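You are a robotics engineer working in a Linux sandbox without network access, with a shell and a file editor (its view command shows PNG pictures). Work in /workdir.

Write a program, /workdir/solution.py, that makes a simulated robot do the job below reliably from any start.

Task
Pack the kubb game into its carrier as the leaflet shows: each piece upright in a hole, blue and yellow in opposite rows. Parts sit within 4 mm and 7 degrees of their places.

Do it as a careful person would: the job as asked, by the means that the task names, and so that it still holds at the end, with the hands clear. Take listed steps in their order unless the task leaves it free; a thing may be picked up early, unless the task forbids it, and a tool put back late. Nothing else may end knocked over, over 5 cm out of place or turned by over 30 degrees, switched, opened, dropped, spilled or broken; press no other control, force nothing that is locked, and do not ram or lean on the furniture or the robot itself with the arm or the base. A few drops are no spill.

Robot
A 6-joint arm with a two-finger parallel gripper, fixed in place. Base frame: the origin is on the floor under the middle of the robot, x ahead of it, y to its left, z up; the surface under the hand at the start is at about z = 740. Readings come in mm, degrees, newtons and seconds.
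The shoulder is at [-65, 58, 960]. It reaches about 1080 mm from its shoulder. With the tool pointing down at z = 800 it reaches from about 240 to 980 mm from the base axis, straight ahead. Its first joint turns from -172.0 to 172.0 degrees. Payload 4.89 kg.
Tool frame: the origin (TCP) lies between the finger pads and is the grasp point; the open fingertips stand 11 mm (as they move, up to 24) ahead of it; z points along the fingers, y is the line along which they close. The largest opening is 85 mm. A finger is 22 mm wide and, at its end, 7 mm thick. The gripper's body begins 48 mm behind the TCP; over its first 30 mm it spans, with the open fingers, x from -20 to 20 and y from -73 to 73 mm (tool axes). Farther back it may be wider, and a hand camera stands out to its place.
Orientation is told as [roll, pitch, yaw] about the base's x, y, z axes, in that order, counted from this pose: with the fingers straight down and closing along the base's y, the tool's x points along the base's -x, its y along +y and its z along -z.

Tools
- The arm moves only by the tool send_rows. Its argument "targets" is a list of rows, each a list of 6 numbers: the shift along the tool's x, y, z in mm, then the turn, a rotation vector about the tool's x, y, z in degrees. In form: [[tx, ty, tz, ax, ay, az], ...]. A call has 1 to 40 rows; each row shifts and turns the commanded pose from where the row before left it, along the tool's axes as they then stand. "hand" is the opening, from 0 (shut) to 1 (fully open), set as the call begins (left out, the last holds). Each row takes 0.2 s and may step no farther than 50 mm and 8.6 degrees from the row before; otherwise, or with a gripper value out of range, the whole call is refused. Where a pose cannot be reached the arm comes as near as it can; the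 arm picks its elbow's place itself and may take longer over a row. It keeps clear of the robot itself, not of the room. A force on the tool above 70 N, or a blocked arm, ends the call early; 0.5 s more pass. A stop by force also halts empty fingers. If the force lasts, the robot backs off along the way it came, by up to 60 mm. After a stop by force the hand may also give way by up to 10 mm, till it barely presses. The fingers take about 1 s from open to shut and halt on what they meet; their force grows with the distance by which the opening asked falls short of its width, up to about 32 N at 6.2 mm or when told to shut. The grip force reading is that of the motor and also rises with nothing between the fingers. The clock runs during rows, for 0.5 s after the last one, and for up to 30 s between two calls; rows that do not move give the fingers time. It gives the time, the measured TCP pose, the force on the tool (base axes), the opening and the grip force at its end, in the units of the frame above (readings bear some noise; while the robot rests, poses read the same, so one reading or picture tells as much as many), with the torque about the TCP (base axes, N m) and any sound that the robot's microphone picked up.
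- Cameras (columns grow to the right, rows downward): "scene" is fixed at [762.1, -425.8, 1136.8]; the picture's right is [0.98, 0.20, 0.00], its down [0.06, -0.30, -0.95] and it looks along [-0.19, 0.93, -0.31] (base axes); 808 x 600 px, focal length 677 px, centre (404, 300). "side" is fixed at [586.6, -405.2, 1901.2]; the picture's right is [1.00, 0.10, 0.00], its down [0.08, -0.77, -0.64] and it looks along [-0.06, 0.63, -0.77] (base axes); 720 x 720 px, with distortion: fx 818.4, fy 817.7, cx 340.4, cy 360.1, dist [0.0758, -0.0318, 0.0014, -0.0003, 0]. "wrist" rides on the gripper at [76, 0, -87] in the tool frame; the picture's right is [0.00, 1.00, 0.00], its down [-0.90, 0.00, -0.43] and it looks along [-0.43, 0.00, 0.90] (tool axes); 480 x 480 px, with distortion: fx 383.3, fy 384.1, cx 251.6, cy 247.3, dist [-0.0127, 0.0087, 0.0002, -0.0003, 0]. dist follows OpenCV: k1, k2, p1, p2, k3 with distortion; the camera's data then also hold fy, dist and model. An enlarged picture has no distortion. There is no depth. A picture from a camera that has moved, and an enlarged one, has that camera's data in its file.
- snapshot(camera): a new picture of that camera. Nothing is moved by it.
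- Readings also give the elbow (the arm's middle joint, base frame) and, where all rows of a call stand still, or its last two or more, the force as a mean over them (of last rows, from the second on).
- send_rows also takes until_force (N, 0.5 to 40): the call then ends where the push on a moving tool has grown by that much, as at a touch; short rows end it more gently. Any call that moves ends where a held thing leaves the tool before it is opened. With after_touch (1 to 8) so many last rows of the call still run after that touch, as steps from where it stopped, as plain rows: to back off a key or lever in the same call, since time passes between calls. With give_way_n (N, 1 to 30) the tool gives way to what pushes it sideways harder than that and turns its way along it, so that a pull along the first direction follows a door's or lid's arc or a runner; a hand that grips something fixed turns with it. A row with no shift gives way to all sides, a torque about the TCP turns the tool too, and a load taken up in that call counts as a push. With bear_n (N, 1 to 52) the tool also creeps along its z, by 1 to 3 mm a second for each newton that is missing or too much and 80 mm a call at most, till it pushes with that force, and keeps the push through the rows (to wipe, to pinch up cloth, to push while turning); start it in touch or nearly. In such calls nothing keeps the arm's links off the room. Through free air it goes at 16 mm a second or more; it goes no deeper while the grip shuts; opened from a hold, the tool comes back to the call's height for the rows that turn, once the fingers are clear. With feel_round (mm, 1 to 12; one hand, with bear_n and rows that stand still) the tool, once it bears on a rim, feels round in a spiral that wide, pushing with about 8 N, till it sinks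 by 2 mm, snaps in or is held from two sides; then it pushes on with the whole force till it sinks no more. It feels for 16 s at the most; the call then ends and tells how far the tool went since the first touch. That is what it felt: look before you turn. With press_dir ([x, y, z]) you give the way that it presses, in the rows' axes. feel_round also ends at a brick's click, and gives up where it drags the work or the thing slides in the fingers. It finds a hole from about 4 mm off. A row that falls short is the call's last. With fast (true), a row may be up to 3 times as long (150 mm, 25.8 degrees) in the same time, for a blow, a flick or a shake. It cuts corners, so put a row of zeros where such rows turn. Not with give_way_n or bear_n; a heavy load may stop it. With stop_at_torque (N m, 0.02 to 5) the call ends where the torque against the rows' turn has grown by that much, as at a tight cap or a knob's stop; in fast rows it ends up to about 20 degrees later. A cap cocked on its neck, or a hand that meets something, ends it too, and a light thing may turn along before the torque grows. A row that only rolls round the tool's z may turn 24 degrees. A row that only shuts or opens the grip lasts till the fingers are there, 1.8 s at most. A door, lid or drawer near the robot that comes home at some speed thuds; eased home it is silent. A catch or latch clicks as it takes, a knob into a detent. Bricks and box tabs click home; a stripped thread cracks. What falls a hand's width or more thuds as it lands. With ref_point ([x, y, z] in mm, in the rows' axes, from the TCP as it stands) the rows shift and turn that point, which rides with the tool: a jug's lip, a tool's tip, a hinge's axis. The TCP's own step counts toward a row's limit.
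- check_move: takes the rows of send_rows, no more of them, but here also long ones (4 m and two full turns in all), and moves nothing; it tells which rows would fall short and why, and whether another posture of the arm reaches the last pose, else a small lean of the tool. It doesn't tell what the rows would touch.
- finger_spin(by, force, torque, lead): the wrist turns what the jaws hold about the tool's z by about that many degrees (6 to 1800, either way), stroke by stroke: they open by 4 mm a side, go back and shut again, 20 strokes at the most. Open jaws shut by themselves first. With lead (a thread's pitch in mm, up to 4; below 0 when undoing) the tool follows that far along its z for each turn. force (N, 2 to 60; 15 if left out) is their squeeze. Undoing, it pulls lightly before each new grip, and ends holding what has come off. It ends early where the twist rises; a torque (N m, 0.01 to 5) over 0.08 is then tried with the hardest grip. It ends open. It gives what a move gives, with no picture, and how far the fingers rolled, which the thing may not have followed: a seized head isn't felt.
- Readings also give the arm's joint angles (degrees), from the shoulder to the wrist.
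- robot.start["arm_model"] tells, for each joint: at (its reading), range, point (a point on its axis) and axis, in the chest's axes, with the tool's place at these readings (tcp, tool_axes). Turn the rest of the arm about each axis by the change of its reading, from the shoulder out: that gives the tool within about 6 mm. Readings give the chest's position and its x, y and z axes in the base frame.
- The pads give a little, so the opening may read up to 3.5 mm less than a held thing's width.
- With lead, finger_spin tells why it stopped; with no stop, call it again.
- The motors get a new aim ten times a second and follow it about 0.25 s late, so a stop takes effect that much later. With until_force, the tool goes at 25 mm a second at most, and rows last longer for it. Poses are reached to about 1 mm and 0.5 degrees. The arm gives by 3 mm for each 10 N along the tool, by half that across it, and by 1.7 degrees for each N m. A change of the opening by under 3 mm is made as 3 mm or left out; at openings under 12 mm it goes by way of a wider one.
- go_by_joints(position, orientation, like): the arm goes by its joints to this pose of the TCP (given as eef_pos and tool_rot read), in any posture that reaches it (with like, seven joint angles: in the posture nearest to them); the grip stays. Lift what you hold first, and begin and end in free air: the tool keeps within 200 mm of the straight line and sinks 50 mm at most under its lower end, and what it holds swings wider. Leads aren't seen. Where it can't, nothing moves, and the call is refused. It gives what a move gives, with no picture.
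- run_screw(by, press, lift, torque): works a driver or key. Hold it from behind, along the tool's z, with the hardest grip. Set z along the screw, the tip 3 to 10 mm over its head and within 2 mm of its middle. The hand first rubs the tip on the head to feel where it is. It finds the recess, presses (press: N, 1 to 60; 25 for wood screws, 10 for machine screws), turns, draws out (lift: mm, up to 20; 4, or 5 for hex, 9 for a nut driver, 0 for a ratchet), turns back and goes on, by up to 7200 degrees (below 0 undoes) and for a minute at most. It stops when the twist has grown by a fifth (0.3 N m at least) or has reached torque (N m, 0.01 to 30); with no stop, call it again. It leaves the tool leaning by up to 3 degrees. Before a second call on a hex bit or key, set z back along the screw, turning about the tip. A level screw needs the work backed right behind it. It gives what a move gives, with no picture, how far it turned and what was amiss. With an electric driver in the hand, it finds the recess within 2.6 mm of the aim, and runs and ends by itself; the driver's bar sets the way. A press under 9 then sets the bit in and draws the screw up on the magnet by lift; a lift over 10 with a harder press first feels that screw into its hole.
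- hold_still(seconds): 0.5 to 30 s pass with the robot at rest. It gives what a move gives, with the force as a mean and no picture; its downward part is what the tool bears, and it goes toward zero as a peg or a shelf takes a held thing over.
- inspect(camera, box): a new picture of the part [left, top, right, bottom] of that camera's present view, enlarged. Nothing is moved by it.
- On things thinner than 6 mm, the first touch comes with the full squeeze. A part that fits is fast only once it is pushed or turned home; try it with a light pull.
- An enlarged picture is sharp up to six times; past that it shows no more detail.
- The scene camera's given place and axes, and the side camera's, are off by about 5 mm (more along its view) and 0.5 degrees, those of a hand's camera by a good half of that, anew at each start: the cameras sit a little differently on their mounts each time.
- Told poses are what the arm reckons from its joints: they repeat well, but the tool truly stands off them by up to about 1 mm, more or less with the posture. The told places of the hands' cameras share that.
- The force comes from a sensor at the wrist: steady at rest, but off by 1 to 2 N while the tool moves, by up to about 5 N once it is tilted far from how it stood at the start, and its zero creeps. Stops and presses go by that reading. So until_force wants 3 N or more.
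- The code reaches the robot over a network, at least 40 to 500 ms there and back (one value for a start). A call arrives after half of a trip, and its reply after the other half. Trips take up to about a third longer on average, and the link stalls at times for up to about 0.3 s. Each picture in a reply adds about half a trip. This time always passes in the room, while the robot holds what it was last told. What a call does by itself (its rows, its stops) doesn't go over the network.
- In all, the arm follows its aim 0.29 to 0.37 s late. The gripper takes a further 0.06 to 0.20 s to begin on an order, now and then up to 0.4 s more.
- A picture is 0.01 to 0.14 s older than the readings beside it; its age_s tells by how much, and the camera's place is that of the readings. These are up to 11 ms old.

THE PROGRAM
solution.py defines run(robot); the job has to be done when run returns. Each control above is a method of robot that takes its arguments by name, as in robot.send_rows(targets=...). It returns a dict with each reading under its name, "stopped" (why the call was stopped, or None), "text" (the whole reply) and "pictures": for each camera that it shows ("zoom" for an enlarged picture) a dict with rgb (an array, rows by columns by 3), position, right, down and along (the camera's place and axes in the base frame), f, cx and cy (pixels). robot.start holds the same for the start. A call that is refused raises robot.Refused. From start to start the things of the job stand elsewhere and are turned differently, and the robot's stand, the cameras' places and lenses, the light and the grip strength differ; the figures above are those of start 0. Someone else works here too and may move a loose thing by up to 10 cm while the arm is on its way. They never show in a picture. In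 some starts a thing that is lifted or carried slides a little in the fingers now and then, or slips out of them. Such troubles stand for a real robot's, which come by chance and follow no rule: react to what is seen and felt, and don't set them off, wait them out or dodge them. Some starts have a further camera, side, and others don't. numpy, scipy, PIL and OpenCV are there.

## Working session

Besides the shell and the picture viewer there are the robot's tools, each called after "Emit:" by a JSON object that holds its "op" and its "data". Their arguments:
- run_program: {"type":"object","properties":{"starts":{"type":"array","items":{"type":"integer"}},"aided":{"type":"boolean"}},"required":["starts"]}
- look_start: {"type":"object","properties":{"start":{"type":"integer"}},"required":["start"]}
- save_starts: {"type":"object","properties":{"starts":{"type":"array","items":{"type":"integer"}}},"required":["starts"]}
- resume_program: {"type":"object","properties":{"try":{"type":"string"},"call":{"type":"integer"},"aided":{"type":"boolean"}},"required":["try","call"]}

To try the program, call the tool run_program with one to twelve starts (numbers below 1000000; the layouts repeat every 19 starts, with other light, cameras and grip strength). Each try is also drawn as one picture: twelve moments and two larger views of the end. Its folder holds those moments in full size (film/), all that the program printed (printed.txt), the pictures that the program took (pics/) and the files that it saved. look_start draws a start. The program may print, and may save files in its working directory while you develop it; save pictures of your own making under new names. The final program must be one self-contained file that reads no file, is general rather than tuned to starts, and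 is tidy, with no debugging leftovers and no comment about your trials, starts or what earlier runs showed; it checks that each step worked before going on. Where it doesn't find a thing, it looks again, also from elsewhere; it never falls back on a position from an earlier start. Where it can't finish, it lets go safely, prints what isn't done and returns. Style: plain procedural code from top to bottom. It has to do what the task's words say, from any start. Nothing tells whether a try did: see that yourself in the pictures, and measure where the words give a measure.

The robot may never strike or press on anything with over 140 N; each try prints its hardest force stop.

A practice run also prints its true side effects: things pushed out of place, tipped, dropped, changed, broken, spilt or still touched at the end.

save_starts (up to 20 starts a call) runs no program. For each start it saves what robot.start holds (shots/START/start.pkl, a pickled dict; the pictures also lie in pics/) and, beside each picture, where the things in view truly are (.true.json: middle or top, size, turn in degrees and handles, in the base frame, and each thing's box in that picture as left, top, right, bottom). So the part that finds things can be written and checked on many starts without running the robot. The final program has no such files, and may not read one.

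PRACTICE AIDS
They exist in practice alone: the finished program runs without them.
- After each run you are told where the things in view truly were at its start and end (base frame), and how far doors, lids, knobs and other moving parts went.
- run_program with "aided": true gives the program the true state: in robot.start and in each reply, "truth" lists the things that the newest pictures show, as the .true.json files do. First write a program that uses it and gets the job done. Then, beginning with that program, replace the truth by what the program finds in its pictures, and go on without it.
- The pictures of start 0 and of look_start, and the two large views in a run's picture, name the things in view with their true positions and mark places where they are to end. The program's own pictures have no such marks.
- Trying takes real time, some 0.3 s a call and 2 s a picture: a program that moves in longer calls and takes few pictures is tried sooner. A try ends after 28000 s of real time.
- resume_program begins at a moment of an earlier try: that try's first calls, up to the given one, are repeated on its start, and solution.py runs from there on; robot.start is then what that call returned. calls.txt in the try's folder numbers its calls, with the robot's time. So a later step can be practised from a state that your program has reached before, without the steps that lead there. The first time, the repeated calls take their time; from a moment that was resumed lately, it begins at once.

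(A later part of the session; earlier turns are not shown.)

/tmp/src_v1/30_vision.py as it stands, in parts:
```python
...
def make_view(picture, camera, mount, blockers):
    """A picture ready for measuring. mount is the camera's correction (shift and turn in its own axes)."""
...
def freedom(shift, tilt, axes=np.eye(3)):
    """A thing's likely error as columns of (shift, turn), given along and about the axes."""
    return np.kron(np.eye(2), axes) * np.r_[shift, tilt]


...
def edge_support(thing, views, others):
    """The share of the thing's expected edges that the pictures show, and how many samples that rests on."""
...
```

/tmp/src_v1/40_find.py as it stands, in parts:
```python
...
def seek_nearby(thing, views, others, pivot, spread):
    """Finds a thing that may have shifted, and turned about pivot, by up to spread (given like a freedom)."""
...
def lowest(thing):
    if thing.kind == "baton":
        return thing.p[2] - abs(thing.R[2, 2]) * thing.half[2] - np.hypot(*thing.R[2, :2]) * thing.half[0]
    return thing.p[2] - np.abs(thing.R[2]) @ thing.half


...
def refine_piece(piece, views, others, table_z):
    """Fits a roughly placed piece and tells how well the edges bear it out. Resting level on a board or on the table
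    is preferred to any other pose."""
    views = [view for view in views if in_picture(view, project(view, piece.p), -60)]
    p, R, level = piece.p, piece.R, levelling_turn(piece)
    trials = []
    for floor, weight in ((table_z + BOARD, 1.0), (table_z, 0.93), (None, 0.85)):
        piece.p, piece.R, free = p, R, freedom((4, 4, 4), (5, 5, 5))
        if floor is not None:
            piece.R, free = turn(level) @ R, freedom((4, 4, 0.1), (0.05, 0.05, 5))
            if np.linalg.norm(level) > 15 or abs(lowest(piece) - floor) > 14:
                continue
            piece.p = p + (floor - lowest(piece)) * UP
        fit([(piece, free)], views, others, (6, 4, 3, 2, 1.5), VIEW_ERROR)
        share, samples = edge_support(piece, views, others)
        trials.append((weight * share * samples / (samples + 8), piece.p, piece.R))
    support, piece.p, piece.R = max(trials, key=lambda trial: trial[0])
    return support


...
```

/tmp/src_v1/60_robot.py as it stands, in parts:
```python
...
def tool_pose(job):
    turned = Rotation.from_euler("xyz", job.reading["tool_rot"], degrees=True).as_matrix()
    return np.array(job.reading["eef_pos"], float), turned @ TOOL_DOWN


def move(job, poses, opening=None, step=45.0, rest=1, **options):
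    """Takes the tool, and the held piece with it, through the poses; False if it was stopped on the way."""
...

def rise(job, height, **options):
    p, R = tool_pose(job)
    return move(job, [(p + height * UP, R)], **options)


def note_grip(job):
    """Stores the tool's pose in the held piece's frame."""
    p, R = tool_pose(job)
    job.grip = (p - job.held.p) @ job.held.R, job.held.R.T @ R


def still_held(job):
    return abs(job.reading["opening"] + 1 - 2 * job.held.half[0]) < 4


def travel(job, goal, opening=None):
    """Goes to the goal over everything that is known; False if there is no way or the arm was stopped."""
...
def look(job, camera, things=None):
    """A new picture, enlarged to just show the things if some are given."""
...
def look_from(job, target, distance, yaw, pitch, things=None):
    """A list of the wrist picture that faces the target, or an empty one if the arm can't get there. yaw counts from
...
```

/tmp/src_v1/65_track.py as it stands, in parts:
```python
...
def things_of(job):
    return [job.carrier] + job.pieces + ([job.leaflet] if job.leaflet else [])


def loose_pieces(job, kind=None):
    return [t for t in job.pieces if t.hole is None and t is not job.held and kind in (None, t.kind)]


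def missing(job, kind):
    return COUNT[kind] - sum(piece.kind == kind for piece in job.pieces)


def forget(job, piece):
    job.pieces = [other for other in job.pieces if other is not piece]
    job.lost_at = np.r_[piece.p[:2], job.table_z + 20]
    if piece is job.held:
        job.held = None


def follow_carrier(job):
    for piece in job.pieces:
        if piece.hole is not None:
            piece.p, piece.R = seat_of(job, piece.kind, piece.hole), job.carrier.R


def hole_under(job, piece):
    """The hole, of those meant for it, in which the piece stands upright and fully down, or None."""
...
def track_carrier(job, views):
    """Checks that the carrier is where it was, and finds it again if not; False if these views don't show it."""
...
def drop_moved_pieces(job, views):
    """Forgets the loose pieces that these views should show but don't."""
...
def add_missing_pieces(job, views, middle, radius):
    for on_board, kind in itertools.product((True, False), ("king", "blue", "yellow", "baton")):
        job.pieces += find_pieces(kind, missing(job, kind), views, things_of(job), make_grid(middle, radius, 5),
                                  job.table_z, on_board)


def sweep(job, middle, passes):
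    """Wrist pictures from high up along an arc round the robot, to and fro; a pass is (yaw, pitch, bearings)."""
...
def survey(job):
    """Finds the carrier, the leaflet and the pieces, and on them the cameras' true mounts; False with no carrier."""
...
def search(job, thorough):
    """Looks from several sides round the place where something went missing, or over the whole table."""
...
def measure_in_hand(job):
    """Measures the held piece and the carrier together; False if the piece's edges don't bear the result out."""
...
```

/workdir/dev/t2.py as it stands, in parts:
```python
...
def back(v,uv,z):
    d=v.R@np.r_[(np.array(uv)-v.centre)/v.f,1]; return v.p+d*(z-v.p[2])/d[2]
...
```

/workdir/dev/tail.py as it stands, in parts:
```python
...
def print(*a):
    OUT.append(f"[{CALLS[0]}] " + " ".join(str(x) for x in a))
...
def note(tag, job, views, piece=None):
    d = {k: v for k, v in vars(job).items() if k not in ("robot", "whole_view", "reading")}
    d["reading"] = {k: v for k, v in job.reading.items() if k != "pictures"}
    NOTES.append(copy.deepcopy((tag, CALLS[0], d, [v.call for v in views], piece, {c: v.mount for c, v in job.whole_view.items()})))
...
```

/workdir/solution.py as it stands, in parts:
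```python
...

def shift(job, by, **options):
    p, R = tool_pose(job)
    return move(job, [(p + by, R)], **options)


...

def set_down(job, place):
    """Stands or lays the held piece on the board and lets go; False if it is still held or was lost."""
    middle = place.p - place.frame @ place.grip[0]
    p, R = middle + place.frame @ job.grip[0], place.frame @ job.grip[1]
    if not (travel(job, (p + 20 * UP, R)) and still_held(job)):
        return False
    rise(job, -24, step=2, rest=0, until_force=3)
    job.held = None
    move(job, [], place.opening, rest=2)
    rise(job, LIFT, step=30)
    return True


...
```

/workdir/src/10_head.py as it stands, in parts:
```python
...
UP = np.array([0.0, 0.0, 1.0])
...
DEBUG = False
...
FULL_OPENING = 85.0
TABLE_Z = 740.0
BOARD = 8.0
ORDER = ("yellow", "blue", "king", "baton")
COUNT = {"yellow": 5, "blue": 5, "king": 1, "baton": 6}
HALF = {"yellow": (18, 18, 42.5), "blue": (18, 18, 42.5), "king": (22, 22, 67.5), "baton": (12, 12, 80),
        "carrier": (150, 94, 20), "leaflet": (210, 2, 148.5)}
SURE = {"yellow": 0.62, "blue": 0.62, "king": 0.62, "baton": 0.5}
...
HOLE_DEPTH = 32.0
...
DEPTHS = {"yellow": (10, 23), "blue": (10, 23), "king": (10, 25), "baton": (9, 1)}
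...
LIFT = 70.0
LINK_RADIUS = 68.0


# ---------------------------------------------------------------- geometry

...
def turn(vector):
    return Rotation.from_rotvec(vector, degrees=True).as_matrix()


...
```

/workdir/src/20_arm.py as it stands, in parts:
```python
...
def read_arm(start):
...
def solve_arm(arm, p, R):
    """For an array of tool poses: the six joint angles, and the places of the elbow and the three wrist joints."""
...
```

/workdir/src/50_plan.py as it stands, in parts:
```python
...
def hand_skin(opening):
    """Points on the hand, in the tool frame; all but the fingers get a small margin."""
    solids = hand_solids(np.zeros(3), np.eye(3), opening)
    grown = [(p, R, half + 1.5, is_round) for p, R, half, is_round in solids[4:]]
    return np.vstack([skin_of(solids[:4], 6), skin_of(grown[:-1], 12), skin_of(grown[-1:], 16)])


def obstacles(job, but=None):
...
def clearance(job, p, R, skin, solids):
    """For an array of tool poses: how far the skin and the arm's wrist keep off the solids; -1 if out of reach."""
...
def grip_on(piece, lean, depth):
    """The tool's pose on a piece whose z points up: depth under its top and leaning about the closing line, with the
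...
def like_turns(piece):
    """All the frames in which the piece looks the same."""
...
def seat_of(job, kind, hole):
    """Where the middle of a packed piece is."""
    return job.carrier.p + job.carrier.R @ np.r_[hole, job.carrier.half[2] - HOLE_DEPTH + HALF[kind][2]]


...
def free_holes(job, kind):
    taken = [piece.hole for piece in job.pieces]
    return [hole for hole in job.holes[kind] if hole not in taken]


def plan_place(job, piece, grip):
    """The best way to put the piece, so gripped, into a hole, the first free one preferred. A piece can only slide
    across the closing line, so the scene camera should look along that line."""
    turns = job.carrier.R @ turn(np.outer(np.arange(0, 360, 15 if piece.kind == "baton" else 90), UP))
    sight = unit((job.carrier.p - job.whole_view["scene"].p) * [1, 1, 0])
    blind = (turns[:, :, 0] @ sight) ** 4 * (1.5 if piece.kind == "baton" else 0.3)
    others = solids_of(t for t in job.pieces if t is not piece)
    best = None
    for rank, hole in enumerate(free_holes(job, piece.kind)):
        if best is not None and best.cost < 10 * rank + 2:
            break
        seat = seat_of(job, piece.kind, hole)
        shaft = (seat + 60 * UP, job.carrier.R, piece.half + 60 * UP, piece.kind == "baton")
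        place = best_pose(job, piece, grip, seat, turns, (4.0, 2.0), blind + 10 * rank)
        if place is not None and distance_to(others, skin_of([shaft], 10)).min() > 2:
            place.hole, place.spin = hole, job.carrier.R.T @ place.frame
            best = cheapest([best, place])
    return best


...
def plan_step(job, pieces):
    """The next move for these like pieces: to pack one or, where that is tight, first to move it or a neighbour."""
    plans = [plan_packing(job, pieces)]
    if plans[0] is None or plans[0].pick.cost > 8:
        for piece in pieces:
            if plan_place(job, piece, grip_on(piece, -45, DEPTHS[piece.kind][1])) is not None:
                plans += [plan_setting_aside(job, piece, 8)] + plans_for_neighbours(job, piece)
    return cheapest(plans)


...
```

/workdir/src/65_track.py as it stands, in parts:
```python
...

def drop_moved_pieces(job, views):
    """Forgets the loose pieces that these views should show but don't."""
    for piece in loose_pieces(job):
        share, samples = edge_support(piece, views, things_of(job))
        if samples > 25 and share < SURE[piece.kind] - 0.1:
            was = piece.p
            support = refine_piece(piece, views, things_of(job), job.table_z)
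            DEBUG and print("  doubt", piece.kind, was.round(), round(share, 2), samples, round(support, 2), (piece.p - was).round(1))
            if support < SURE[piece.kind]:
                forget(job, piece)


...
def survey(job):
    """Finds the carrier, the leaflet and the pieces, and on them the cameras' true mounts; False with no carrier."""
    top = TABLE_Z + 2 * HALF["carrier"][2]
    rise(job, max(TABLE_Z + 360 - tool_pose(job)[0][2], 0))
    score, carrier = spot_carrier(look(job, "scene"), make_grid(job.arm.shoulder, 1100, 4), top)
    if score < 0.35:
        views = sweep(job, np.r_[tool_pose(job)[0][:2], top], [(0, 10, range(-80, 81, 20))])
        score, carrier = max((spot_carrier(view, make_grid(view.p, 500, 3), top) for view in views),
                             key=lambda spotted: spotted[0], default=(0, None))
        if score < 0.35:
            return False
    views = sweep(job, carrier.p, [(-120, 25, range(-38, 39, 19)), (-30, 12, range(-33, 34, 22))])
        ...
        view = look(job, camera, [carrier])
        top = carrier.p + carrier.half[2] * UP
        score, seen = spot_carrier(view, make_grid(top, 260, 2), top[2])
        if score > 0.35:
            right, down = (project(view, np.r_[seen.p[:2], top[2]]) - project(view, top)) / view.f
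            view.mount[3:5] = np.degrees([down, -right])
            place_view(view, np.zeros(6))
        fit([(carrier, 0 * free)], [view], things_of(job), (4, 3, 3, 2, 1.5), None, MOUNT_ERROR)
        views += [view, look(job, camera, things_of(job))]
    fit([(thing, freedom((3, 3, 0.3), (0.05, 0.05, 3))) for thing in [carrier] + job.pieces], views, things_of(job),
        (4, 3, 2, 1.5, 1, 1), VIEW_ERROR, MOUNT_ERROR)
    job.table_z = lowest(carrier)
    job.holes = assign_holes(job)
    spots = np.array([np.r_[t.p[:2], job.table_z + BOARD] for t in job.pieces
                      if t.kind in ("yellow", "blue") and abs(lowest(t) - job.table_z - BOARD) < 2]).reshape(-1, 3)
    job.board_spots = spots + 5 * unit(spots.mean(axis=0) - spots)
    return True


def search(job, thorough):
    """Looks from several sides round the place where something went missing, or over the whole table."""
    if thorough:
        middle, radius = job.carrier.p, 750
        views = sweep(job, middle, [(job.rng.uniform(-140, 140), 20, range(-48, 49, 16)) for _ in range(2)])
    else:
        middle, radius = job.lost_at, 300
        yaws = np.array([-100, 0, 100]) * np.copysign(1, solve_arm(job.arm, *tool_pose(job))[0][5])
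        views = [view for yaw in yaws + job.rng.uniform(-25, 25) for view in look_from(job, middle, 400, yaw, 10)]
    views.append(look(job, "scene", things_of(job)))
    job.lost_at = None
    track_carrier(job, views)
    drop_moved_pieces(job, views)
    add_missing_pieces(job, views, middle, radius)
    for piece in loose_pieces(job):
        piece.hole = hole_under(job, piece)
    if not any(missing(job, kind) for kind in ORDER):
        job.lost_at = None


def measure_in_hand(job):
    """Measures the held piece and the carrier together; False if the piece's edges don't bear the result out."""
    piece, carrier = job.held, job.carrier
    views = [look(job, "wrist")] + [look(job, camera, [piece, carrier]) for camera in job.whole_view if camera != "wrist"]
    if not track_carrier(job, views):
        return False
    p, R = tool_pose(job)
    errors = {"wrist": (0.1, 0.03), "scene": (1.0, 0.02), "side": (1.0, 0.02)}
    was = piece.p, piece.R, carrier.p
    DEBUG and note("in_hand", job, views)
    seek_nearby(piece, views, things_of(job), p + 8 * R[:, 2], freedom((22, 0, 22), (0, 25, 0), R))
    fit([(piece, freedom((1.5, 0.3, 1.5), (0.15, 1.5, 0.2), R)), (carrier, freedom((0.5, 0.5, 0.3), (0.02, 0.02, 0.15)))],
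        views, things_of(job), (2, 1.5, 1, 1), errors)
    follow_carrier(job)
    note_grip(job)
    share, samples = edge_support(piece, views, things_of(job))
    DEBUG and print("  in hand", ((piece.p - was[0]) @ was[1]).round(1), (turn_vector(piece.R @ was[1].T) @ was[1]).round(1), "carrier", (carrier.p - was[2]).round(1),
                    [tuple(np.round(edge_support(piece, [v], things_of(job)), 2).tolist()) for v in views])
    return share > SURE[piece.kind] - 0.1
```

```bash
cd /workdir; cat dev/t9.py; cat dev/lib.py; ls runs | tail -20
```

```text
exec(open('/workdir/dev/lib.py').read())
IM=[]
for s in sys.argv[1:]:
    if s.isdigit():
        K=pickle.load(open(f'/workdir/dev/world{s}.pkl','rb')); st=pickle.load(open(f'/workdir/shots/{s}/start.pkl','rb'))
        job=SimpleNamespace(rng=np.random.default_rng(0),arm=read_arm(st),carrier=K[0],leaflet=K[1],pieces=K[2:],table_z=K[0].p[2]-20)
        B=np.array([p.p for p in job.pieces if p.kind in ('yellow','blue') and abs(lowest(p)-job.table_z-8)<2]);B[:,2]=job.table_z+8;job.board_spots=B+5*unit(B.mean(0)-B);job.holes=assign_holes(job)
    else:
        job=SimpleNamespace(**load_run(s)[0][0][2]); st=pickle.load(open(f'/workdir/shots/{int(s.split("start")[1])%19}/start.pkl','rb'))
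    job.failed_picks=[]; job.whole_view={'scene':make_view(st['pictures']['scene'],'scene',np.zeros(6),[])}
    t0=time.time(); out=[]
    for kind in ORDER:
        while len(out)<30:
            P=[p for p in job.pieces if p.kind==kind and p.hole is None]
            if not P: break
            pl=plan_step(job,P)
            if pl is None:
                out.append(kind+'-NONE'); IM.append(topview(job,P[0].p)); pc=P[0]; h=free_holes(job,kind)[0]
            else:
                pc,h=pl.pick.piece,pl.place.hole
                sk=np.vstack([hand_skin(2*pc.half[0]),(skin_of(solids_of([pc]),12)-pl.pick.p)@pl.pick.R])
                r=plan_route(job,(pl.pick.p+LIFT*UP,pl.pick.R),(pl.place.p+(2*pc.half[2]+30)*UP,pl.place.R),sk,obstacles(job,pc))
                c=f"{pl.pick.cost:.0f}/{pl.place.cost:.0f}"+('!R' if r is None else '')
                if h is None:
                    pc.R=pl.place.frame; pc.p=pl.place.p-pc.R@pl.place.grip[0]; out.append(f'ASIDE-{pc.kind}'+c); continue
                c+='*' if h!=free_holes(job,kind)[0] else ''
                out.append(kind[:2]+c if max(pl.pick.cost,pl.place.cost)>5.5 or r is None else '.')
            pc.hole=h; pc.p=seat_of(job,kind,h); pc.R=job.carrier.R
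    print(s,'yaw',round((heading(job.carrier.R[:,0])-heading(job.carrier.p-job.arm.shoulder))%180),round(time.time()-t0),'s',' '.join(out),flush=True)
IM and sheet(IM,3)
import glob,pickle,json,sys,time
ROUND=1.5;BEVEL=2.0
for f in sorted(glob.glob('/workdir/src/[0-8]*.py')): exec(compile(open(f).read(),f,'exec'))
np.set_printoptions(precision=2,suppress=True,linewidth=170)
def draw(view,things,others=None,s=1,gam=.8):
    im=cv2.resize((255*(np.clip(view.rgb,0,255)[...,::-1]/255)**gam).astype('uint8'),None,fx=s,fy=s,interpolation=cv2.INTER_CUBIC)
    for t in things:
        P,_,_,w=visible_edges(t,view,things if others is None else others)
        for u,k in zip(project(view,P),w):
            cv2.circle(im,tuple((((u+.5)*s-.5)*16).round().astype(int)),16,(0,255,0) if k==1 else (255,0,255),-1,cv2.LINE_AA,4)
    return im
def sheet(ims,n,name='a',h=None):
    h=h or ims[0].shape[0]
    ims=[cv2.resize(i,(int(i.shape[1]*h/i.shape[0]),h),interpolation=cv2.INTER_AREA) for i in ims]
    rows=[np.hstack(ims[i:i+n]) for i in range(0,len(ims),n)]
    W=max(r.shape[1] for r in rows)
    cv2.imwrite(f'/workdir/pics/{name}.jpg',np.vstack([np.pad(r,((0,0),(0,W-r.shape[1]),(0,0))) for r in rows]),[1,90])
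def truth(s):
    seen={}
    for f in glob.glob(f'/workdir/shots/{s}/pics/*.true.json'):
        for t in json.load(open(f))['things']: seen[(t['name'],tuple(t['centre']))]=t
    return list(seen.values())
def load(s):
    c,L=pickle.load(open(f'/workdir/runs/004_start{s}/log.pkl','rb'))
    M={k:np.zeros(6) for k in ('wrist','scene')}
    V=[make_view(l['pic'],l['cam'],M[l['cam']],hand_solids(*l['tool'],l['opening'])) for l in L]
    for v,l in zip(V,L): v.tag=l['tag']
    return c,V
SETS=[0,1,3,5,7,8,10,11,12,13,14,17]
def calib(V):
    C=[v for v in V if v.tag=='cal']
    sc,c=spot_carrier(C[1],make_grid(C[1].p,500,3),780)
    fit([(c,freedom((10,10,3),(.05,.05,3)))],C[1:],[],(10,8,6,4,3,2,1.5,1,1),{'wrist':(.3,.06)},{'wrist':(3,.4)})
    _,d=spot_carrier(C[0],make_grid(c.p,300,2),c.p[2]+20)
    off=(project(C[0],d.p+20*UP)-project(C[0],c.p+20*UP))/C[0].f
    C[0].mount[3:5]=np.degrees([off[1],-off[0]]); place_view(C[0],np.zeros(6))
    fit([(c,np.zeros((6,6)))],C[:1],[],(4,3,3,2,1.5,1,1),None,{'scene':(8,.5)})
    for v in V: place_view(v,np.zeros(6))
    return c,C
def topview(job,mid,rad=260,sc=1.0,hands=()):
    n=int(2*rad*sc); im=np.full((n,n,3),255,np.uint8)
    Q=turn((90-heading(job.carrier.p-job.arm.shoulder))*UP)
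    def px(P):
        q=(P-mid)@Q.T; return np.c_[n/2+q[:,0]*sc,n/2-q[:,1]*sc].astype(np.int32)
    col=dict(yellow=(0,200,230),blue=(200,80,0),king=(0,0,200),baton=(120,160,190),carrier=(170,200,220),leaflet=(200,200,200))
    for t in [job.carrier,job.leaflet]+job.pieces:
        if t is None: continue
        h=cv2.convexHull(px(skin_of(solids_of([t]),6)));cv2.fillConvexPoly(im,h,col[t.kind]);cv2.polylines(im,[h],True,(0,0,0))
    if hasattr(job,'board_spots'): cv2.polylines(im,[cv2.convexHull(px(job.board_spots))],True,(0,200,0))
    for h in hands:
        for sol in hand_solids(*h): cv2.polylines(im,[cv2.convexHull(px(skin_of([sol],6)))],True,(255,0,255))
    return im
def load_run(d):
    N,VI=pickle.load(open(f'/workdir/runs/{d}/notes.pkl','rb'))
    F=dict(zip(sorted(c for c in VI if c),sorted(glob.glob(f'/workdir/runs/{d}/pics/*_zoom.png'),key=lambda f:int(f.split('/')[-1].split('_')[0]))))
    def view(call,mounts):
        cam,bl=VI[call]; f=F[call][:-4]
        pic=json.load(open(f+'.json')); pic['rgb']=cv2.imread(f+'.png')[...,::-1]
        return make_view(pic,cam,mounts[cam],bl)
    return N,view
002_start0
003_start0
004_start0
004_start1
004_start10
004_start11
004_start12
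004_start13
004_start14
004_start17
004_start3
004_start5
004_start7
004_start8
005_start0
005_start1
006_start0
007_start1
007_start2
007_start4
```

View /workdir/start0/pics/000_side.png

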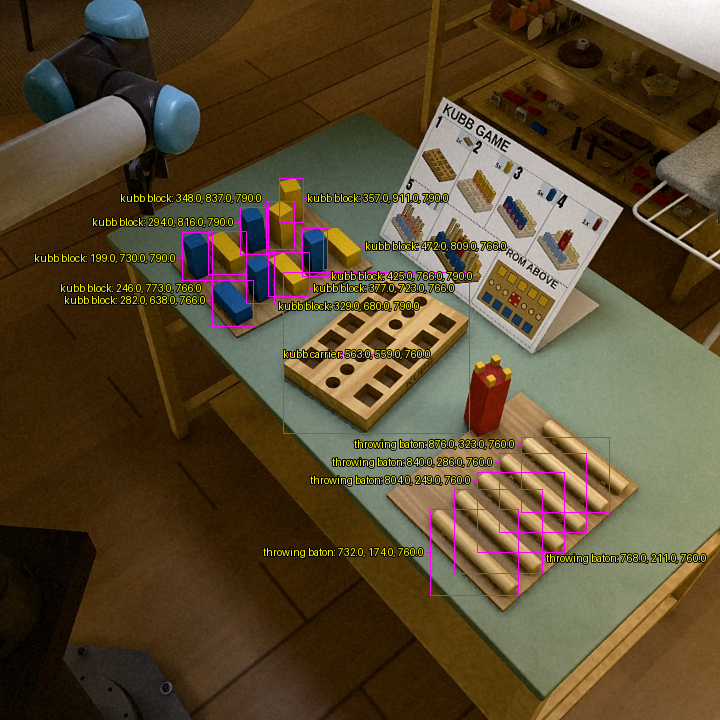

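```bash
cd /workdir && cat > src/70_act.py <<'EOF'
# ---------------------------------------------------------------- taking and placing

def pick_up(job, pick):
    """Takes the piece after a close look; False if things weren't as expected."""
    piece = pick.piece
    if not travel(job, (pick.p + LIFT * UP, pick.R), pick.opening):
        return False
    views = [look(job, "wrist"), look(job, "scene", [t for t in job.pieces if np.linalg.norm(t.p - piece.p) < 200])]
    DEBUG and note("hover", job, views, piece)
    track_carrier(job, views)
    drop_moved_pieces(job, views, loose_pieces(job))
    if job.lost_at is not None:
        return False
    was = piece.p  # DEBUG
    if piece.kind == "baton":
        seek_nearby(piece, views, things_of(job), piece.p, freedom((0, 0, 40), (0, 0, 0), piece.R))
    support = refine_piece(piece, views, things_of(job), job.table_z)
    DEBUG and print("  close", round(support, 2), (piece.p - was).round(1))
    if support < SURE[piece.kind]:
        forget(job, piece)
        return False
    pick.frame = piece.R = max(like_turns(piece), key=lambda frame: np.sum(frame * pick.frame))
    pick.p, pick.R = piece.p + piece.R @ pick.grip[0], piece.R @ pick.grip[1]
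    if clearance(job, pick.p[None], pick.R[None], hand_skin(pick.opening), obstacles(job, piece))[0] < 0.3:
        return False
    move(job, [(pick.p + (LIFT - 10) * UP, pick.R)], rest=0)
    if move(job, [(pick.p, pick.R)], step=5, until_force=6):
        move(job, [], 0, rest=3)
        p, R = tool_pose(job)
        piece.p = piece.p - (piece.p - p) @ R[:, 1] * R[:, 1]
        piece.R = turn(np.degrees(np.cross(piece.R[:, 1], R[:, 1]))) @ piece.R
        job.held = piece
        note_grip(job)
        if still_held(job) and shift(job, LIFT * UP, step=25, rest=0) and still_held(job):
            return True
    forget(job, piece)
    let_go(job, pick.opening)
    return False


def let_go(job, opening):
    job.held = None
    move(job, [], max(opening, job.reading["opening"] + 4), rest=2)
    shift(job, LIFT * UP, step=30)


def aim(job, place, height):
    """The tool pose that holds the piece upright with its foot at this height above the hole."""
    frame = job.carrier.R @ place.spin
    middle = seat_of(job, job.held.kind, place.hole) + (HOLE_DEPTH + height) * UP
    return middle + frame @ job.grip[0], frame @ job.grip[1]


def foot_offset(job, place):
    """Where the held piece's foot is, counted from the middle of the hole's rim."""
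    piece, carrier = job.held, job.carrier
    return piece.p - piece.half[2] * piece.R[:, 2] - carrier.p - carrier.R @ np.r_[place.hole, carrier.half[2]]


def insert(job, place):
    """Lowers the held piece to the hole's bottom by touch, trying a little aside when it meets the rim."""
    for nudge in NUDGES:
        move(job, [aim(job, place, 6)], step=20)
        miss = foot_offset(job, place) * [1, 1, 0] - job.carrier.R[:, :2] @ nudge
        if np.linalg.norm(miss) > 0.5:
            shift(job, -miss)
        shift(job, -(foot_offset(job, place)[2] + HOLE_DEPTH + 6) * UP, step=2, rest=0, until_force=10)
        DEBUG and print("   bottom", foot_offset(job, place).round(1), bool(job.reading["stopped"]))
        if not still_held(job):
            return False
        if job.reading["stopped"] and abs(foot_offset(job, place)[2] + HOLE_DEPTH) < 3:
            return True
        if measure_in_hand(job) and np.linalg.norm(foot_offset(job, place) + HOLE_DEPTH * UP) < 6:
            return True
        shift(job, max(10 - foot_offset(job, place)[2], 8) * UP, step=10)
        if not (still_held(job) and measure_in_hand(job)):
            return False
    return False


def pack_held(job, place):
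    """Carries the held piece to a hole, puts it in, lets go and checks it; False if it is still held or was lost."""
    piece = job.held
    high = 2 * piece.half[2] - HOLE_DEPTH + 30
    if not (travel(job, aim(job, place, high)) and still_held(job) and measure_in_hand(job)):
        return False
    first, place = place, plan_place(job, piece, job.grip, place)
    if place is None:
        return False
    if place.hole != first.hole or np.sum(place.spin * first.spin) < 2.99:
        DEBUG and print("  new place", place.hole, round(place.cost, 1))
        if not (travel(job, aim(job, place, high)) and still_held(job) and measure_in_hand(job)):
            return False
    move(job, [aim(job, place, high - 10)], step=25, rest=0)
    if not (move(job, [aim(job, place, 10)], step=5, until_force=8) and still_held(job) and measure_in_hand(job)
            and insert(job, place)):
        return False
    let_go(job, place.opening)
    piece.hole = place.hole
    follow_carrier(job)
    views = [look(job, "wrist"), look(job, "scene", [piece, job.carrier])]
    DEBUG and print("  packed", [tuple(np.round(edge_support(piece, [v], things_of(job)), 2).tolist()) for v in views])
    if track_carrier(job, views):
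        drop_moved_pieces(job, views, [piece])
    return True


def set_down(job, place):
    """Stands or lays the held piece at the place, or right below if there is no way there, and lets go."""
    middle = place.p - place.frame @ place.grip[0]
    travel(job, (middle + place.frame @ job.grip[0] + 30 * UP, place.frame @ job.grip[1]))
    if still_held(job):
        shift(job, (job.table_z - lowest(job.held)) * UP, step=2, rest=0, until_force=4)
    if not still_held(job):
        forget(job, job.held)
    let_go(job, place.opening)


def carry_out(job, plan):
    """Moves one piece as planned; True if that has packed it. A piece that won't go in is put back."""
    piece = plan.pick.piece
    DEBUG and print(piece.kind, piece.p.round(), plan.place.hole, round(plan.pick.cost), round(plan.place.cost), job.reading["time_s"])
    if pick_up(job, plan.pick):
        if plan.place.hole is None:
            set_down(job, plan.place)
            return False
        if pack_held(job, plan.place):
            return True
        DEBUG and print("  PLACE FAILED", job.reading["stopped"], job.reading["opening"])
        if still_held(job):
            set_down(job, plan.pick)
        else:
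            forget(job, piece)
            let_go(job, plan.place.opening)
    DEBUG and print("  FAILED", job.reading["stopped"], job.reading["opening"])
    job.failed_picks.append(plan.pick)
    return False


EOF
cat > src/90_run.py <<'EOF'
# ---------------------------------------------------------------- the job

def unfinished(job):
    return [kind for kind in ORDER if free_holes(job, kind)]


def pack_kind(job, kind):
    """Packs the pieces of one kind, looking again after each setback, till all are in or nothing more helps."""
    setbacks = 0
    while free_holes(job, kind) and setbacks < PATIENCE:
        if job.lost_at is not None and not search(job, job.lost_at):
            search(job)
        pieces = loose_pieces(job, kind)
        plan = plan_step(job, pieces) if pieces else None
        if plan is not None and carry_out(job, plan):
            setbacks = 0
            continue
        setbacks += 1 if plan is not None else 3
        DEBUG and plan is None and print("no plan", kind, len(pieces))
        DEBUG and plan is None and note("no plan", job, [])
        if plan is None and pieces:
            forget(job, pieces[job.rng.integers(len(pieces))])
        elif plan is None or setbacks % 4 == 0:
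            search(job)


def check_packing(job):
    """Looks at the carrier from above and forgets each piece that isn't in its hole."""
    top = job.carrier.p + 60 * UP
    views = [view for yaw in (-60, 60) for view in look_from(job, top, 380, yaw, 10)]
    views += [look(job, camera, job.pieces + [job.carrier]) for camera in job.whole_view if camera != "wrist"]
    DEBUG and note("final", job, views)
    DEBUG and print("final", [round(edge_support(piece, views, things_of(job))[0], 2).item() for piece in job.pieces])
    if track_carrier(job, views):
        drop_moved_pieces(job, views, job.pieces)


def run(robot):
    job = SimpleNamespace(robot=robot, reading=robot.start, arm=read_arm(robot.start), rng=np.random.default_rng(0),
                          whole_view={camera: make_view(picture, camera, np.zeros(6), [])
                                      for camera, picture in robot.start["pictures"].items()},
                          table_z=TABLE_Z, carrier=None, leaflet=None, pieces=[], holes=None, board_spots=None,
                          held=None, grip=None, lost_at=None, failed_picks=[])
    try:
        if not survey(job):
            print("Nothing is packed: the carrier was not found.")
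            return
        DEBUG and note("survey", job, [])
        DEBUG and print("survey", [missing(job, kind) for kind in ORDER], job.table_z, job.leaflet is None, list(job.whole_view))
        if any(missing(job, kind) for kind in ORDER):
            search(job)
        for _ in range(3):
            for kind in ORDER:
                pack_kind(job, kind)
            check_packing(job)
            if not unfinished(job):
                break
    except robot.Refused as refusal:
        print("The robot refused a call:", refusal)
        if job.held is not None:
            lower_and_let_go(job, FULL_OPENING)
    left = {kind: COUNT[kind] - sum(t.kind == kind and t.hole is not None for t in job.pieces) for kind in ORDER}
    if any(left.values()):
        print("Not packed:", ", ".join(f"{count} x {kind}" for kind, count in left.items() if count))
    else:
        print("All pieces stand in their holes.")
EOF
python - <<'EOF'
import re
def sub(f,a,b,n=1):
    s=open(f).read(); assert s.count(a)>=1,(f,a); open(f,'w').write(s.replace(a,b) if n==0 else s.replace(a,b,n))
sub('src/70_act.py','''def set_down(job, place):
    """Stands or lays the held piece at the place, or right below if there is no way there, and lets go."""
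    middle = place.p - place.frame @ place.grip[0]
    travel(job, (middle + place.frame @ job.grip[0] + 30 * UP, place.frame @ job.grip[1]))
    if still_held(job):
        shift(job, (job.table_z - lowest(job.held)) * UP, step=2, rest=0, until_force=4)
    if not still_held(job):
        forget(job, job.held)
    let_go(job, place.opening)
''','''def lower_and_let_go(job, opening):
    """Lowers the held piece till it rests on what is under it."""
    if still_held(job):
        shift(job, (job.table_z - lowest(job.held)) * UP, step=2, rest=0, until_force=4)
    if not still_held(job):
        forget(job, job.held)
    let_go(job, opening)


def set_down(job, place):
    """Stands or lays the held piece at the place, or right below if there is no way there."""
    middle = place.p - place.frame @ place.grip[0]
    travel(job, (middle + place.frame @ job.grip[0] + 30 * UP, place.frame @ job.grip[1]))
    lower_and_let_go(job, place.opening)
''')
sub('src/90_run.py','lower_and_let_go(job, FULL_OPENING)','lower_and_let_go(job, 2 * job.held.half[0] + 8)')
sub('src/60_robot.py','''def rise(job, height, **options):
    p, R = tool_pose(job)
    return move(job, [(p + height * UP, R)], **options)
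''','''def shift(job, by, **options):
    p, R = tool_pose(job)
    return move(job, [(p + by, R)], **options)
''')
sub('src/65_track.py','rise(job, max(TABLE_Z + 360 - tool_pose(job)[0][2], 0))','shift(job, max(TABLE_Z + 360 - tool_pose(job)[0][2], 0) * UP)')
sub('src/65_track.py','''def drop_moved_pieces(job, views):
    """Forgets the loose pieces that these views should show but don't."""
    for piece in loose_pieces(job):
        share, samples = edge_support(piece, views, things_of(job))
        if samples > 25 and share < SURE[piece.kind] - 0.1:
            was = piece.p
            support = refine_piece(piece, views, things_of(job), job.table_z)
''','''def drop_moved_pieces(job, views, pieces):
    """Forgets those of the pieces that these views should show but don't."""
    for piece in pieces:
        share, samples = edge_support(piece, views, things_of(job))
        if samples > 25 and share < SURE[piece.kind] - (0.1 if piece.hole is None else 0.2):
            was = piece.p  # DEBUG
            support = refine_piece(piece, views, things_of(job), job.table_z)
            piece.hole = hole_under(job, piece)
''')
s=open('src/65_track.py').read()
a=s.index('def search('); b=s.index('def measure_in_hand')
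s=s[:a]+'''def search(job, place=None):
    """Looks from several sides round the place, or over the whole table; True if no piece is missing after that."""
    if place is None:
        place, radius = job.carrier.p, 750
        views = sweep(job, place, [(job.rng.uniform(-140, 140), 20, range(-48, 49, 16)) for _ in range(2)])
    else:
        radius = 300
        yaws = np.array([-100, 0, 100]) * np.copysign(1, solve_arm(job.arm, *tool_pose(job))[0][5])
        views = [view for yaw in yaws + job.rng.uniform(-25, 25) for view in look_from(job, place, 400, yaw, 10)]
    views.append(look(job, "scene", things_of(job)))
    DEBUG and note("search", job, views, (place, radius))
    track_carrier(job, views)
    drop_moved_pieces(job, views, loose_pieces(job))
    add_missing_pieces(job, views, place, radius)
    for piece in loose_pieces(job):
        piece.hole = hole_under(job, piece)
    job.lost_at = None
    DEBUG and print("search", radius, [missing(job, kind) for kind in ORDER])
    return not any(missing(job, kind) for kind in ORDER)


'''+s[b:]
s=s.replace("    was = piece.p, piece.R, carrier.p\n","    was = piece.p, piece.R, carrier.p  # DEBUG\n")
s=s.replace("        views += [view, look(job, camera, things_of(job))]\n","        DEBUG and print('  cal', camera, round(score, 2), np.round(edge_support(carrier, [view], things_of(job)), 2))\n        views += [view, look(job, camera, things_of(job))]\n")
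open('src/65_track.py','w').write(s)
sub('src/10_head.py','LINK_RADIUS = 68.0\n','LINK_RADIUS = 68.0\nNUDGES = ((0, 0), (0, 0), (2, 0), (-2, 0), (0, 2), (0, -2))\nPATIENCE = 10\n')
sub('src/40_find.py','((table_z + BOARD, 1.0), (table_z, 0.93), (None, 0.85))','((table_z + BOARD, 1.0), (table_z, 0.93), (table_z + 2 * HALF["carrier"][2], 0.9), (None, 0.85))')
sub('src/50_plan.py','''            if plan_place(job, piece, grip_on(piece, -45, DEPTHS[piece.kind][1])) is not None:
                plans +=''','''            plans +=''')
sub('src/50_plan.py','''def plan_place(job, piece, grip):
    """The best way to put the piece, so gripped, into a hole, the first free one preferred. A piece can only slide
    across the closing line, so the scene camera should look along that line."""''','''def plan_place(job, piece, grip, like=None):
    """The best way to put the piece, so gripped, into a hole; the first free hole, or a way like an earlier one, is
    preferred. A piece can only slide across the closing line, so the scene camera should look along that line."""''')
sub('src/50_plan.py','''    blind = (turns[:, :, 0] @ sight) ** 4 * (1.5 if piece.kind == "baton" else 0.3)
''','''    extra = (turns[:, :, 0] @ sight) ** 4 * (1.5 if piece.kind == "baton" else 0.3)
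    holes = free_holes(job, piece.kind)
    if like is not None:
        extra = 4.0 * (np.sum(turns * (job.carrier.R @ like.spin), axis=(1, 2)) < 2.99)
        holes.sort(key=lambda hole: hole != like.hole)
''')
sub('src/50_plan.py','enumerate(free_holes(job, piece.kind))','enumerate(holes)')
sub('src/50_plan.py','blind + 10 * rank','extra + 10 * rank')
EOF
sh mk.sh; (OMP_NUM_THREADS=1 python dev/t9.py 007_start2 007_start4 & OMP_NUM_THREADS=1 python dev/t9.py 10 8; wait)
```

```text
10 yaw 85 6 s . . . . ASIDE-blue1/3 ye5/7 . . . . . . . . ba3/6 . . .
007_start2 yaw 81 6 s . . . . ASIDE-blue1/3 . . . . . . . . . . . . .
8 yaw 2 6 s . . . ASIDE-blue2/4 . . . . . . . . . . . . . baton-NONE
007_start4 yaw 80 6 s . . . . ASIDE-blue1/3 . . . . . . . . . . . . .
```

Emit:
{"op": "run_program", "data": {"starts": [25,28,34,35,37,27]}}

```text
start 25: the program ran to its end; ended at 825 s after 477 calls; force stops 0; side effects: none; picture: runs/008_start25/film.png
truly, at the start (base frame, mm): kubb carrier middle [560.0, 541.0, 760.0], turned -121.0 degrees; kubb block middle [247.0, 643.0, 766.0], turned 109.0 degrees; kubb block middle [277.0, 819.0, 790.0], turned -63.0 degrees; kubb block middle [421.0, 728.0, 790.0], turned -55.0 degrees; kubb block middle [174.0, 743.0, 790.0], turned -57.0 degrees; kubb block middle [284.0, 690.0, 790.0], turned -92.0 degrees; kubb block middle [388.0, 778.0, 790.0], turned -7.0 degrees; kubb block middle [454.0, 795.0, 766.0], turned 109.0 degrees; kubb block middle [226.0, 781.0, 766.0], turned 109.0 degrees; kubb block middle [351.0, 719.0, 766.0], turned 109.0 degrees; kubb block middle [331.0, 919.0, 790.0], turned -44.0 degrees; throwing baton middle [713.0, 164.0, 760.0], turned -137.0 degrees; throwing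 baton middle [751.0, 200.0, 760.0], turned -137.0 degrees; throwing baton middle [789.0, 235.0, 760.0], turned -137.0 degrees; throwing baton middle [827.0, 270.0, 760.0], turned -137.0 degrees; throwing baton middle [866.0, 305.0, 760.0], turned -137.0 degrees
truly, at the end (base frame, mm): 
calls 477 cpu 82 [477] All pieces stand in their holes.

start 28: the program ran to its end; ended at 809 s after 454 calls; force stops 0; side effects: none; picture: runs/008_start28/film.png
truly, at the start (base frame, mm): kubb carrier middle [487.0, 622.0, 760.0], turned 57.0 degrees; kubb block middle [256.0, 677.0, 766.0], turned 48.0 degrees; kubb block middle [134.0, 790.0, 790.0], turned 109.0 degrees; kubb block middle [419.0, 778.0, 790.0], turned 133.0 degrees; kubb block middle [162.0, 731.0, 790.0], turned -133.0 degrees; kubb block middle [341.0, 852.0, 790.0], turned -46.0 degrees; kubb block middle [290.0, 903.0, 790.0], turned -39.0 degrees; kubb block middle [425.0, 869.0, 766.0], turned 48.0 degrees; kubb block middle [205.0, 807.0, 766.0], turned 48.0 degrees; kubb block middle [341.0, 773.0, 766.0], turned 48.0 degrees; kubb block middle [354.0, 944.0, 790.0], turned 76.0 degrees; throwing baton middle [666.0, 234.0, 760.0], turned -144.0 degrees; throwing baton middle [708.0, 265.0, 760.0], turned -144.0 degrees; throwing baton middle [751.0, 295.0, 760.0], turned -144.0 degrees; throwing baton middle [793.0, 325.0, 760.0], turned -144.0 degrees; throwing baton middle [835.0, 356.0, 760.0], turned -144.0 degrees
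truly, at the end (base frame, mm): kubb carrier middle [487.0, 622.0, 760.0], turned 57.0 degrees; kubb block middle [374.0, 567.0, 790.0], turned 57.0 degrees; kubb block middle [463.0, 703.0, 790.0], turned 57.0 degrees; kubb block middle [492.0, 747.0, 790.0], turned 147.0 degrees; kubb block middle [433.0, 658.0, 790.0], turned -123.0 degrees; kubb block middle [404.0, 612.0, 790.0], turned -33.0 degrees; kubb block middle [569.0, 632.0, 790.0], turned -124.0 degrees; kubb block middle [481.0, 496.0, 790.0], turned 57.0 degrees; kubb block middle [540.0, 586.0, 790.0], turned 57.0 degrees; kubb block middle [510.0, 541.0, 790.0], turned 57.0 degrees; kubb block middle [600.0, 677.0, 790.0], turned 57.0 degrees; throwing baton middle [535.0, 695.0, 828.0], turned 57.0 degrees; throwing baton middle [556.0, 727.0, 828.0], turned 27.0 degrees; throwing baton middle [514.0, 663.0, 828.0], turned 57.0 degrees; throwing baton middle [459.0, 580.0, 828.0], turned 57.0 degrees; throwing baton middle [438.0, 548.0, 828.0], turned 42.0 degrees
calls 454 cpu 80 [454] All pieces stand in their holes.

start 34: the program ran to its end; ended at 943 s after 501 calls; force stops 0; side effects: none; picture: runs/008_start34/film.png
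truly, at the start (base frame, mm): kubb carrier middle [379.0, 592.0, 760.0], turned 131.0 degrees; kubb block middle [102.0, 672.0, 766.0], turned -34.0 degrees; kubb block middle [116.0, 830.0, 790.0], turned 63.0 degrees; kubb block middle [199.0, 839.0, 790.0], turned 15.0 degrees; kubb block middle [14.0, 759.0, 790.0], turned -48.0 degrees; kubb block middle [147.0, 717.0, 790.0], turned -45.0 degrees; kubb block middle [98.0, 914.0, 790.0], turned -117.0 degrees; kubb block middle [283.0, 853.0, 766.0], turned -34.0 degrees; kubb block middle [59.0, 805.0, 766.0], turned -34.0 degrees; kubb block middle [192.0, 762.0, 766.0], turned -34.0 degrees; kubb block middle [166.0, 967.0, 790.0], turned -83.0 degrees; throwing baton middle [518.0, 246.0, 760.0], turned -139.0 degrees; throwing baton middle [557.0, 280.0, 760.0], turned -139.0 degrees; throwing baton middle [597.0, 314.0, 760.0], turned -139.0 degrees; throwing baton middle [636.0, 348.0, 760.0], turned -139.0 degrees; throwing baton middle [676.0, 381.0, 760.0], turned -139.0 degrees
truly, at the end (base frame, mm): 
calls 501 cpu 84 [501] All pieces stand in their holes.

start 35: the program ran to its end; ended at 1447 s after 771 calls; force stops 0; side effects: none; picture: runs/008_start35/film.png
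truly, at the start (base frame, mm): kubb carrier middle [519.0, 606.0, 760.0], turned -127.0 degrees; kubb block middle [201.0, 704.0, 766.0], turned 134.0 degrees; kubb block middle [199.0, 902.0, 790.0], turned 127.0 degrees; kubb block middle [345.0, 832.0, 790.0], turned -54.0 degrees; kubb block middle [119.0, 796.0, 790.0], turned -51.0 degrees; kubb block middle [296.0, 711.0, 790.0], turned -31.0 degrees; kubb block middle [281.0, 900.0, 790.0], turned 52.0 degrees; kubb block middle [392.0, 875.0, 766.0], turned 134.0 degrees; kubb block middle [167.0, 839.0, 766.0], turned 134.0 degrees; kubb block middle [297.0, 789.0, 766.0], turned 134.0 degrees; kubb block middle [276.0, 989.0, 790.0], turned 150.0 degrees; throwing baton middle [651.0, 274.0, 760.0], turned -139.0 degrees; throwing baton middle [691.0, 309.0, 760.0], turned -139.0 degrees; throwing baton middle [730.0, 343.0, 760.0], turned -139.0 degrees; throwing baton middle [769.0, 377.0, 760.0], turned -139.0 degrees; throwing baton middle [809.0, 411.0, 760.0], turned -139.0 degrees
truly, at the end (base frame, mm): 
calls 771 cpu 130 [771] Not packed: 1 x king

start 37: the program ran to its end; ended at 735 s after 427 calls; force stops 0; side effects: none; picture: runs/008_start37/film.png
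truly, at the start (base frame, mm): kubb carrier middle [509.0, 511.0, 760.0], turned -115.0 degrees; kubb block middle [254.0, 589.0, 766.0], turned -94.0 degrees; kubb block middle [264.0, 767.0, 790.0], turned -56.0 degrees; kubb block middle [375.0, 736.0, 790.0], turned 131.0 degrees; kubb block middle [170.0, 680.0, 790.0], turned -50.0 degrees; kubb block middle [280.0, 649.0, 790.0], turned 170.0 degrees; kubb block middle [328.0, 793.0, 790.0], turned 125.0 degrees; kubb block middle [442.0, 763.0, 766.0], turned -94.0 degrees; kubb block middle [217.0, 724.0, 766.0], turned -94.0 degrees; kubb block middle [348.0, 676.0, 766.0], turned -94.0 degrees; kubb block middle [382.0, 841.0, 790.0], turned -113.0 degrees; throwing baton middle [658.0, 168.0, 760.0], turned -138.0 degrees; throwing baton middle [697.0, 202.0, 760.0], turned -138.0 degrees; throwing baton middle [736.0, 236.0, 760.0], turned -138.0 degrees; throwing baton middle [775.0, 271.0, 760.0], turned -138.0 degrees; throwing baton middle [814.0, 305.0, 760.0], turned -138.0 degrees
truly, at the end (base frame, mm): kubb carrier middle [509.0, 511.0, 760.0], turned -115.0 degrees; kubb block middle [406.0, 440.0, 790.0], turned 65.0 degrees; kubb block middle [429.0, 490.0, 790.0], turned -25.0 degrees; kubb block middle [451.0, 539.0, 790.0], turned 155.0 degrees; kubb block middle [474.0, 588.0, 790.0], turned -25.0 degrees; kubb block middle [497.0, 636.0, 790.0], turned 65.0 degrees; kubb block middle [590.0, 533.0, 790.0], turned 65.0 degrees; kubb block middle [545.0, 436.0, 790.0], turned 65.0 degrees; kubb block middle [522.0, 387.0, 790.0], turned -115.0 degrees; kubb block middle [567.0, 483.0, 790.0], turned 65.0 degrees; kubb block middle [613.0, 582.0, 790.0], turned 155.0 degrees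; throwing baton middle [563.0, 625.0, 828.0], turned 19.0 degrees; throwing baton middle [547.0, 591.0, 828.0], turned 50.0 degrees; throwing baton middle [531.0, 556.0, 828.0], turned 65.0 degrees; throwing baton middle [472.0, 431.0, 828.0], turned 50.0 degrees; throwing baton middle [456.0, 397.0, 828.0], turned 50.0 degrees
calls 427 cpu 77 [427] All pieces stand in their holes.

start 27: the program ran to its end; ended at 815 s after 518 calls; force stops 0; side effects: none; picture: runs/008_start27/film.png
truly, at the start (base frame, mm): kubb carrier middle [523.0, 549.0, 760.0], turned 51.0 degrees; kubb block middle [304.0, 623.0, 766.0], turned -172.0 degrees; kubb block middle [385.0, 801.0, 790.0], turned 20.0 degrees; kubb block middle [437.0, 761.0, 790.0], turned -50.0 degrees; kubb block middle [349.0, 665.0, 790.0], turned -144.0 degrees; kubb block middle [328.0, 769.0, 790.0], turned -44.0 degrees; kubb block middle [381.0, 910.0, 790.0], turned 156.0 degrees; kubb block middle [482.0, 807.0, 766.0], turned -172.0 degrees; kubb block middle [259.0, 755.0, 766.0], turned -172.0 degrees; kubb block middle [393.0, 715.0, 766.0], turned -172.0 degrees; kubb block middle [425.0, 872.0, 790.0], turned -52.0 degrees; throwing baton middle [734.0, 169.0, 760.0], turned -147.0 degrees; throwing baton middle [778.0, 197.0, 760.0], turned -147.0 degrees; throwing baton middle [822.0, 225.0, 760.0], turned -147.0 degrees; throwing baton middle [866.0, 253.0, 760.0], turned -147.0 degrees; throwing baton middle [909.0, 281.0, 760.0], turned -147.0 degrees
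truly, at the end (base frame, mm): kubb carrier middle [523.0, 549.0, 760.0], turned 51.0 degrees; kubb block middle [405.0, 505.0, 790.0], turned 52.0 degrees; kubb block middle [507.0, 631.0, 790.0], turned 51.0 degrees; kubb block middle [439.0, 547.0, 790.0], turned -39.0 degrees; kubb block middle [540.0, 674.0, 790.0], turned -129.0 degrees; kubb block middle [472.0, 589.0, 790.0], turned -38.0 degrees; kubb block middle [506.0, 425.0, 790.0], turned 142.0 degrees; kubb block middle [640.0, 594.0, 790.0], turned 51.0 degrees; kubb block middle [572.0, 509.0, 790.0], turned 51.0 degrees; kubb block middle [607.0, 552.0, 790.0], turned 52.0 degrees; kubb block middle [540.0, 467.0, 790.0], turned -128.0 degrees; throwing baton middle [467.0, 481.0, 828.0], turned 37.0 degrees; throwing baton middle [578.0, 617.0, 828.0], turned 51.0 degrees; throwing baton middle [602.0, 647.0, 828.0], turned 21.0 degrees; throwing baton middle [444.0, 450.0, 828.0], turned 36.0 degrees; throwing baton middle [554.0, 588.0, 828.0], turned 51.0 degrees
calls 518 cpu 99 [518] All pieces stand in their holes.
```

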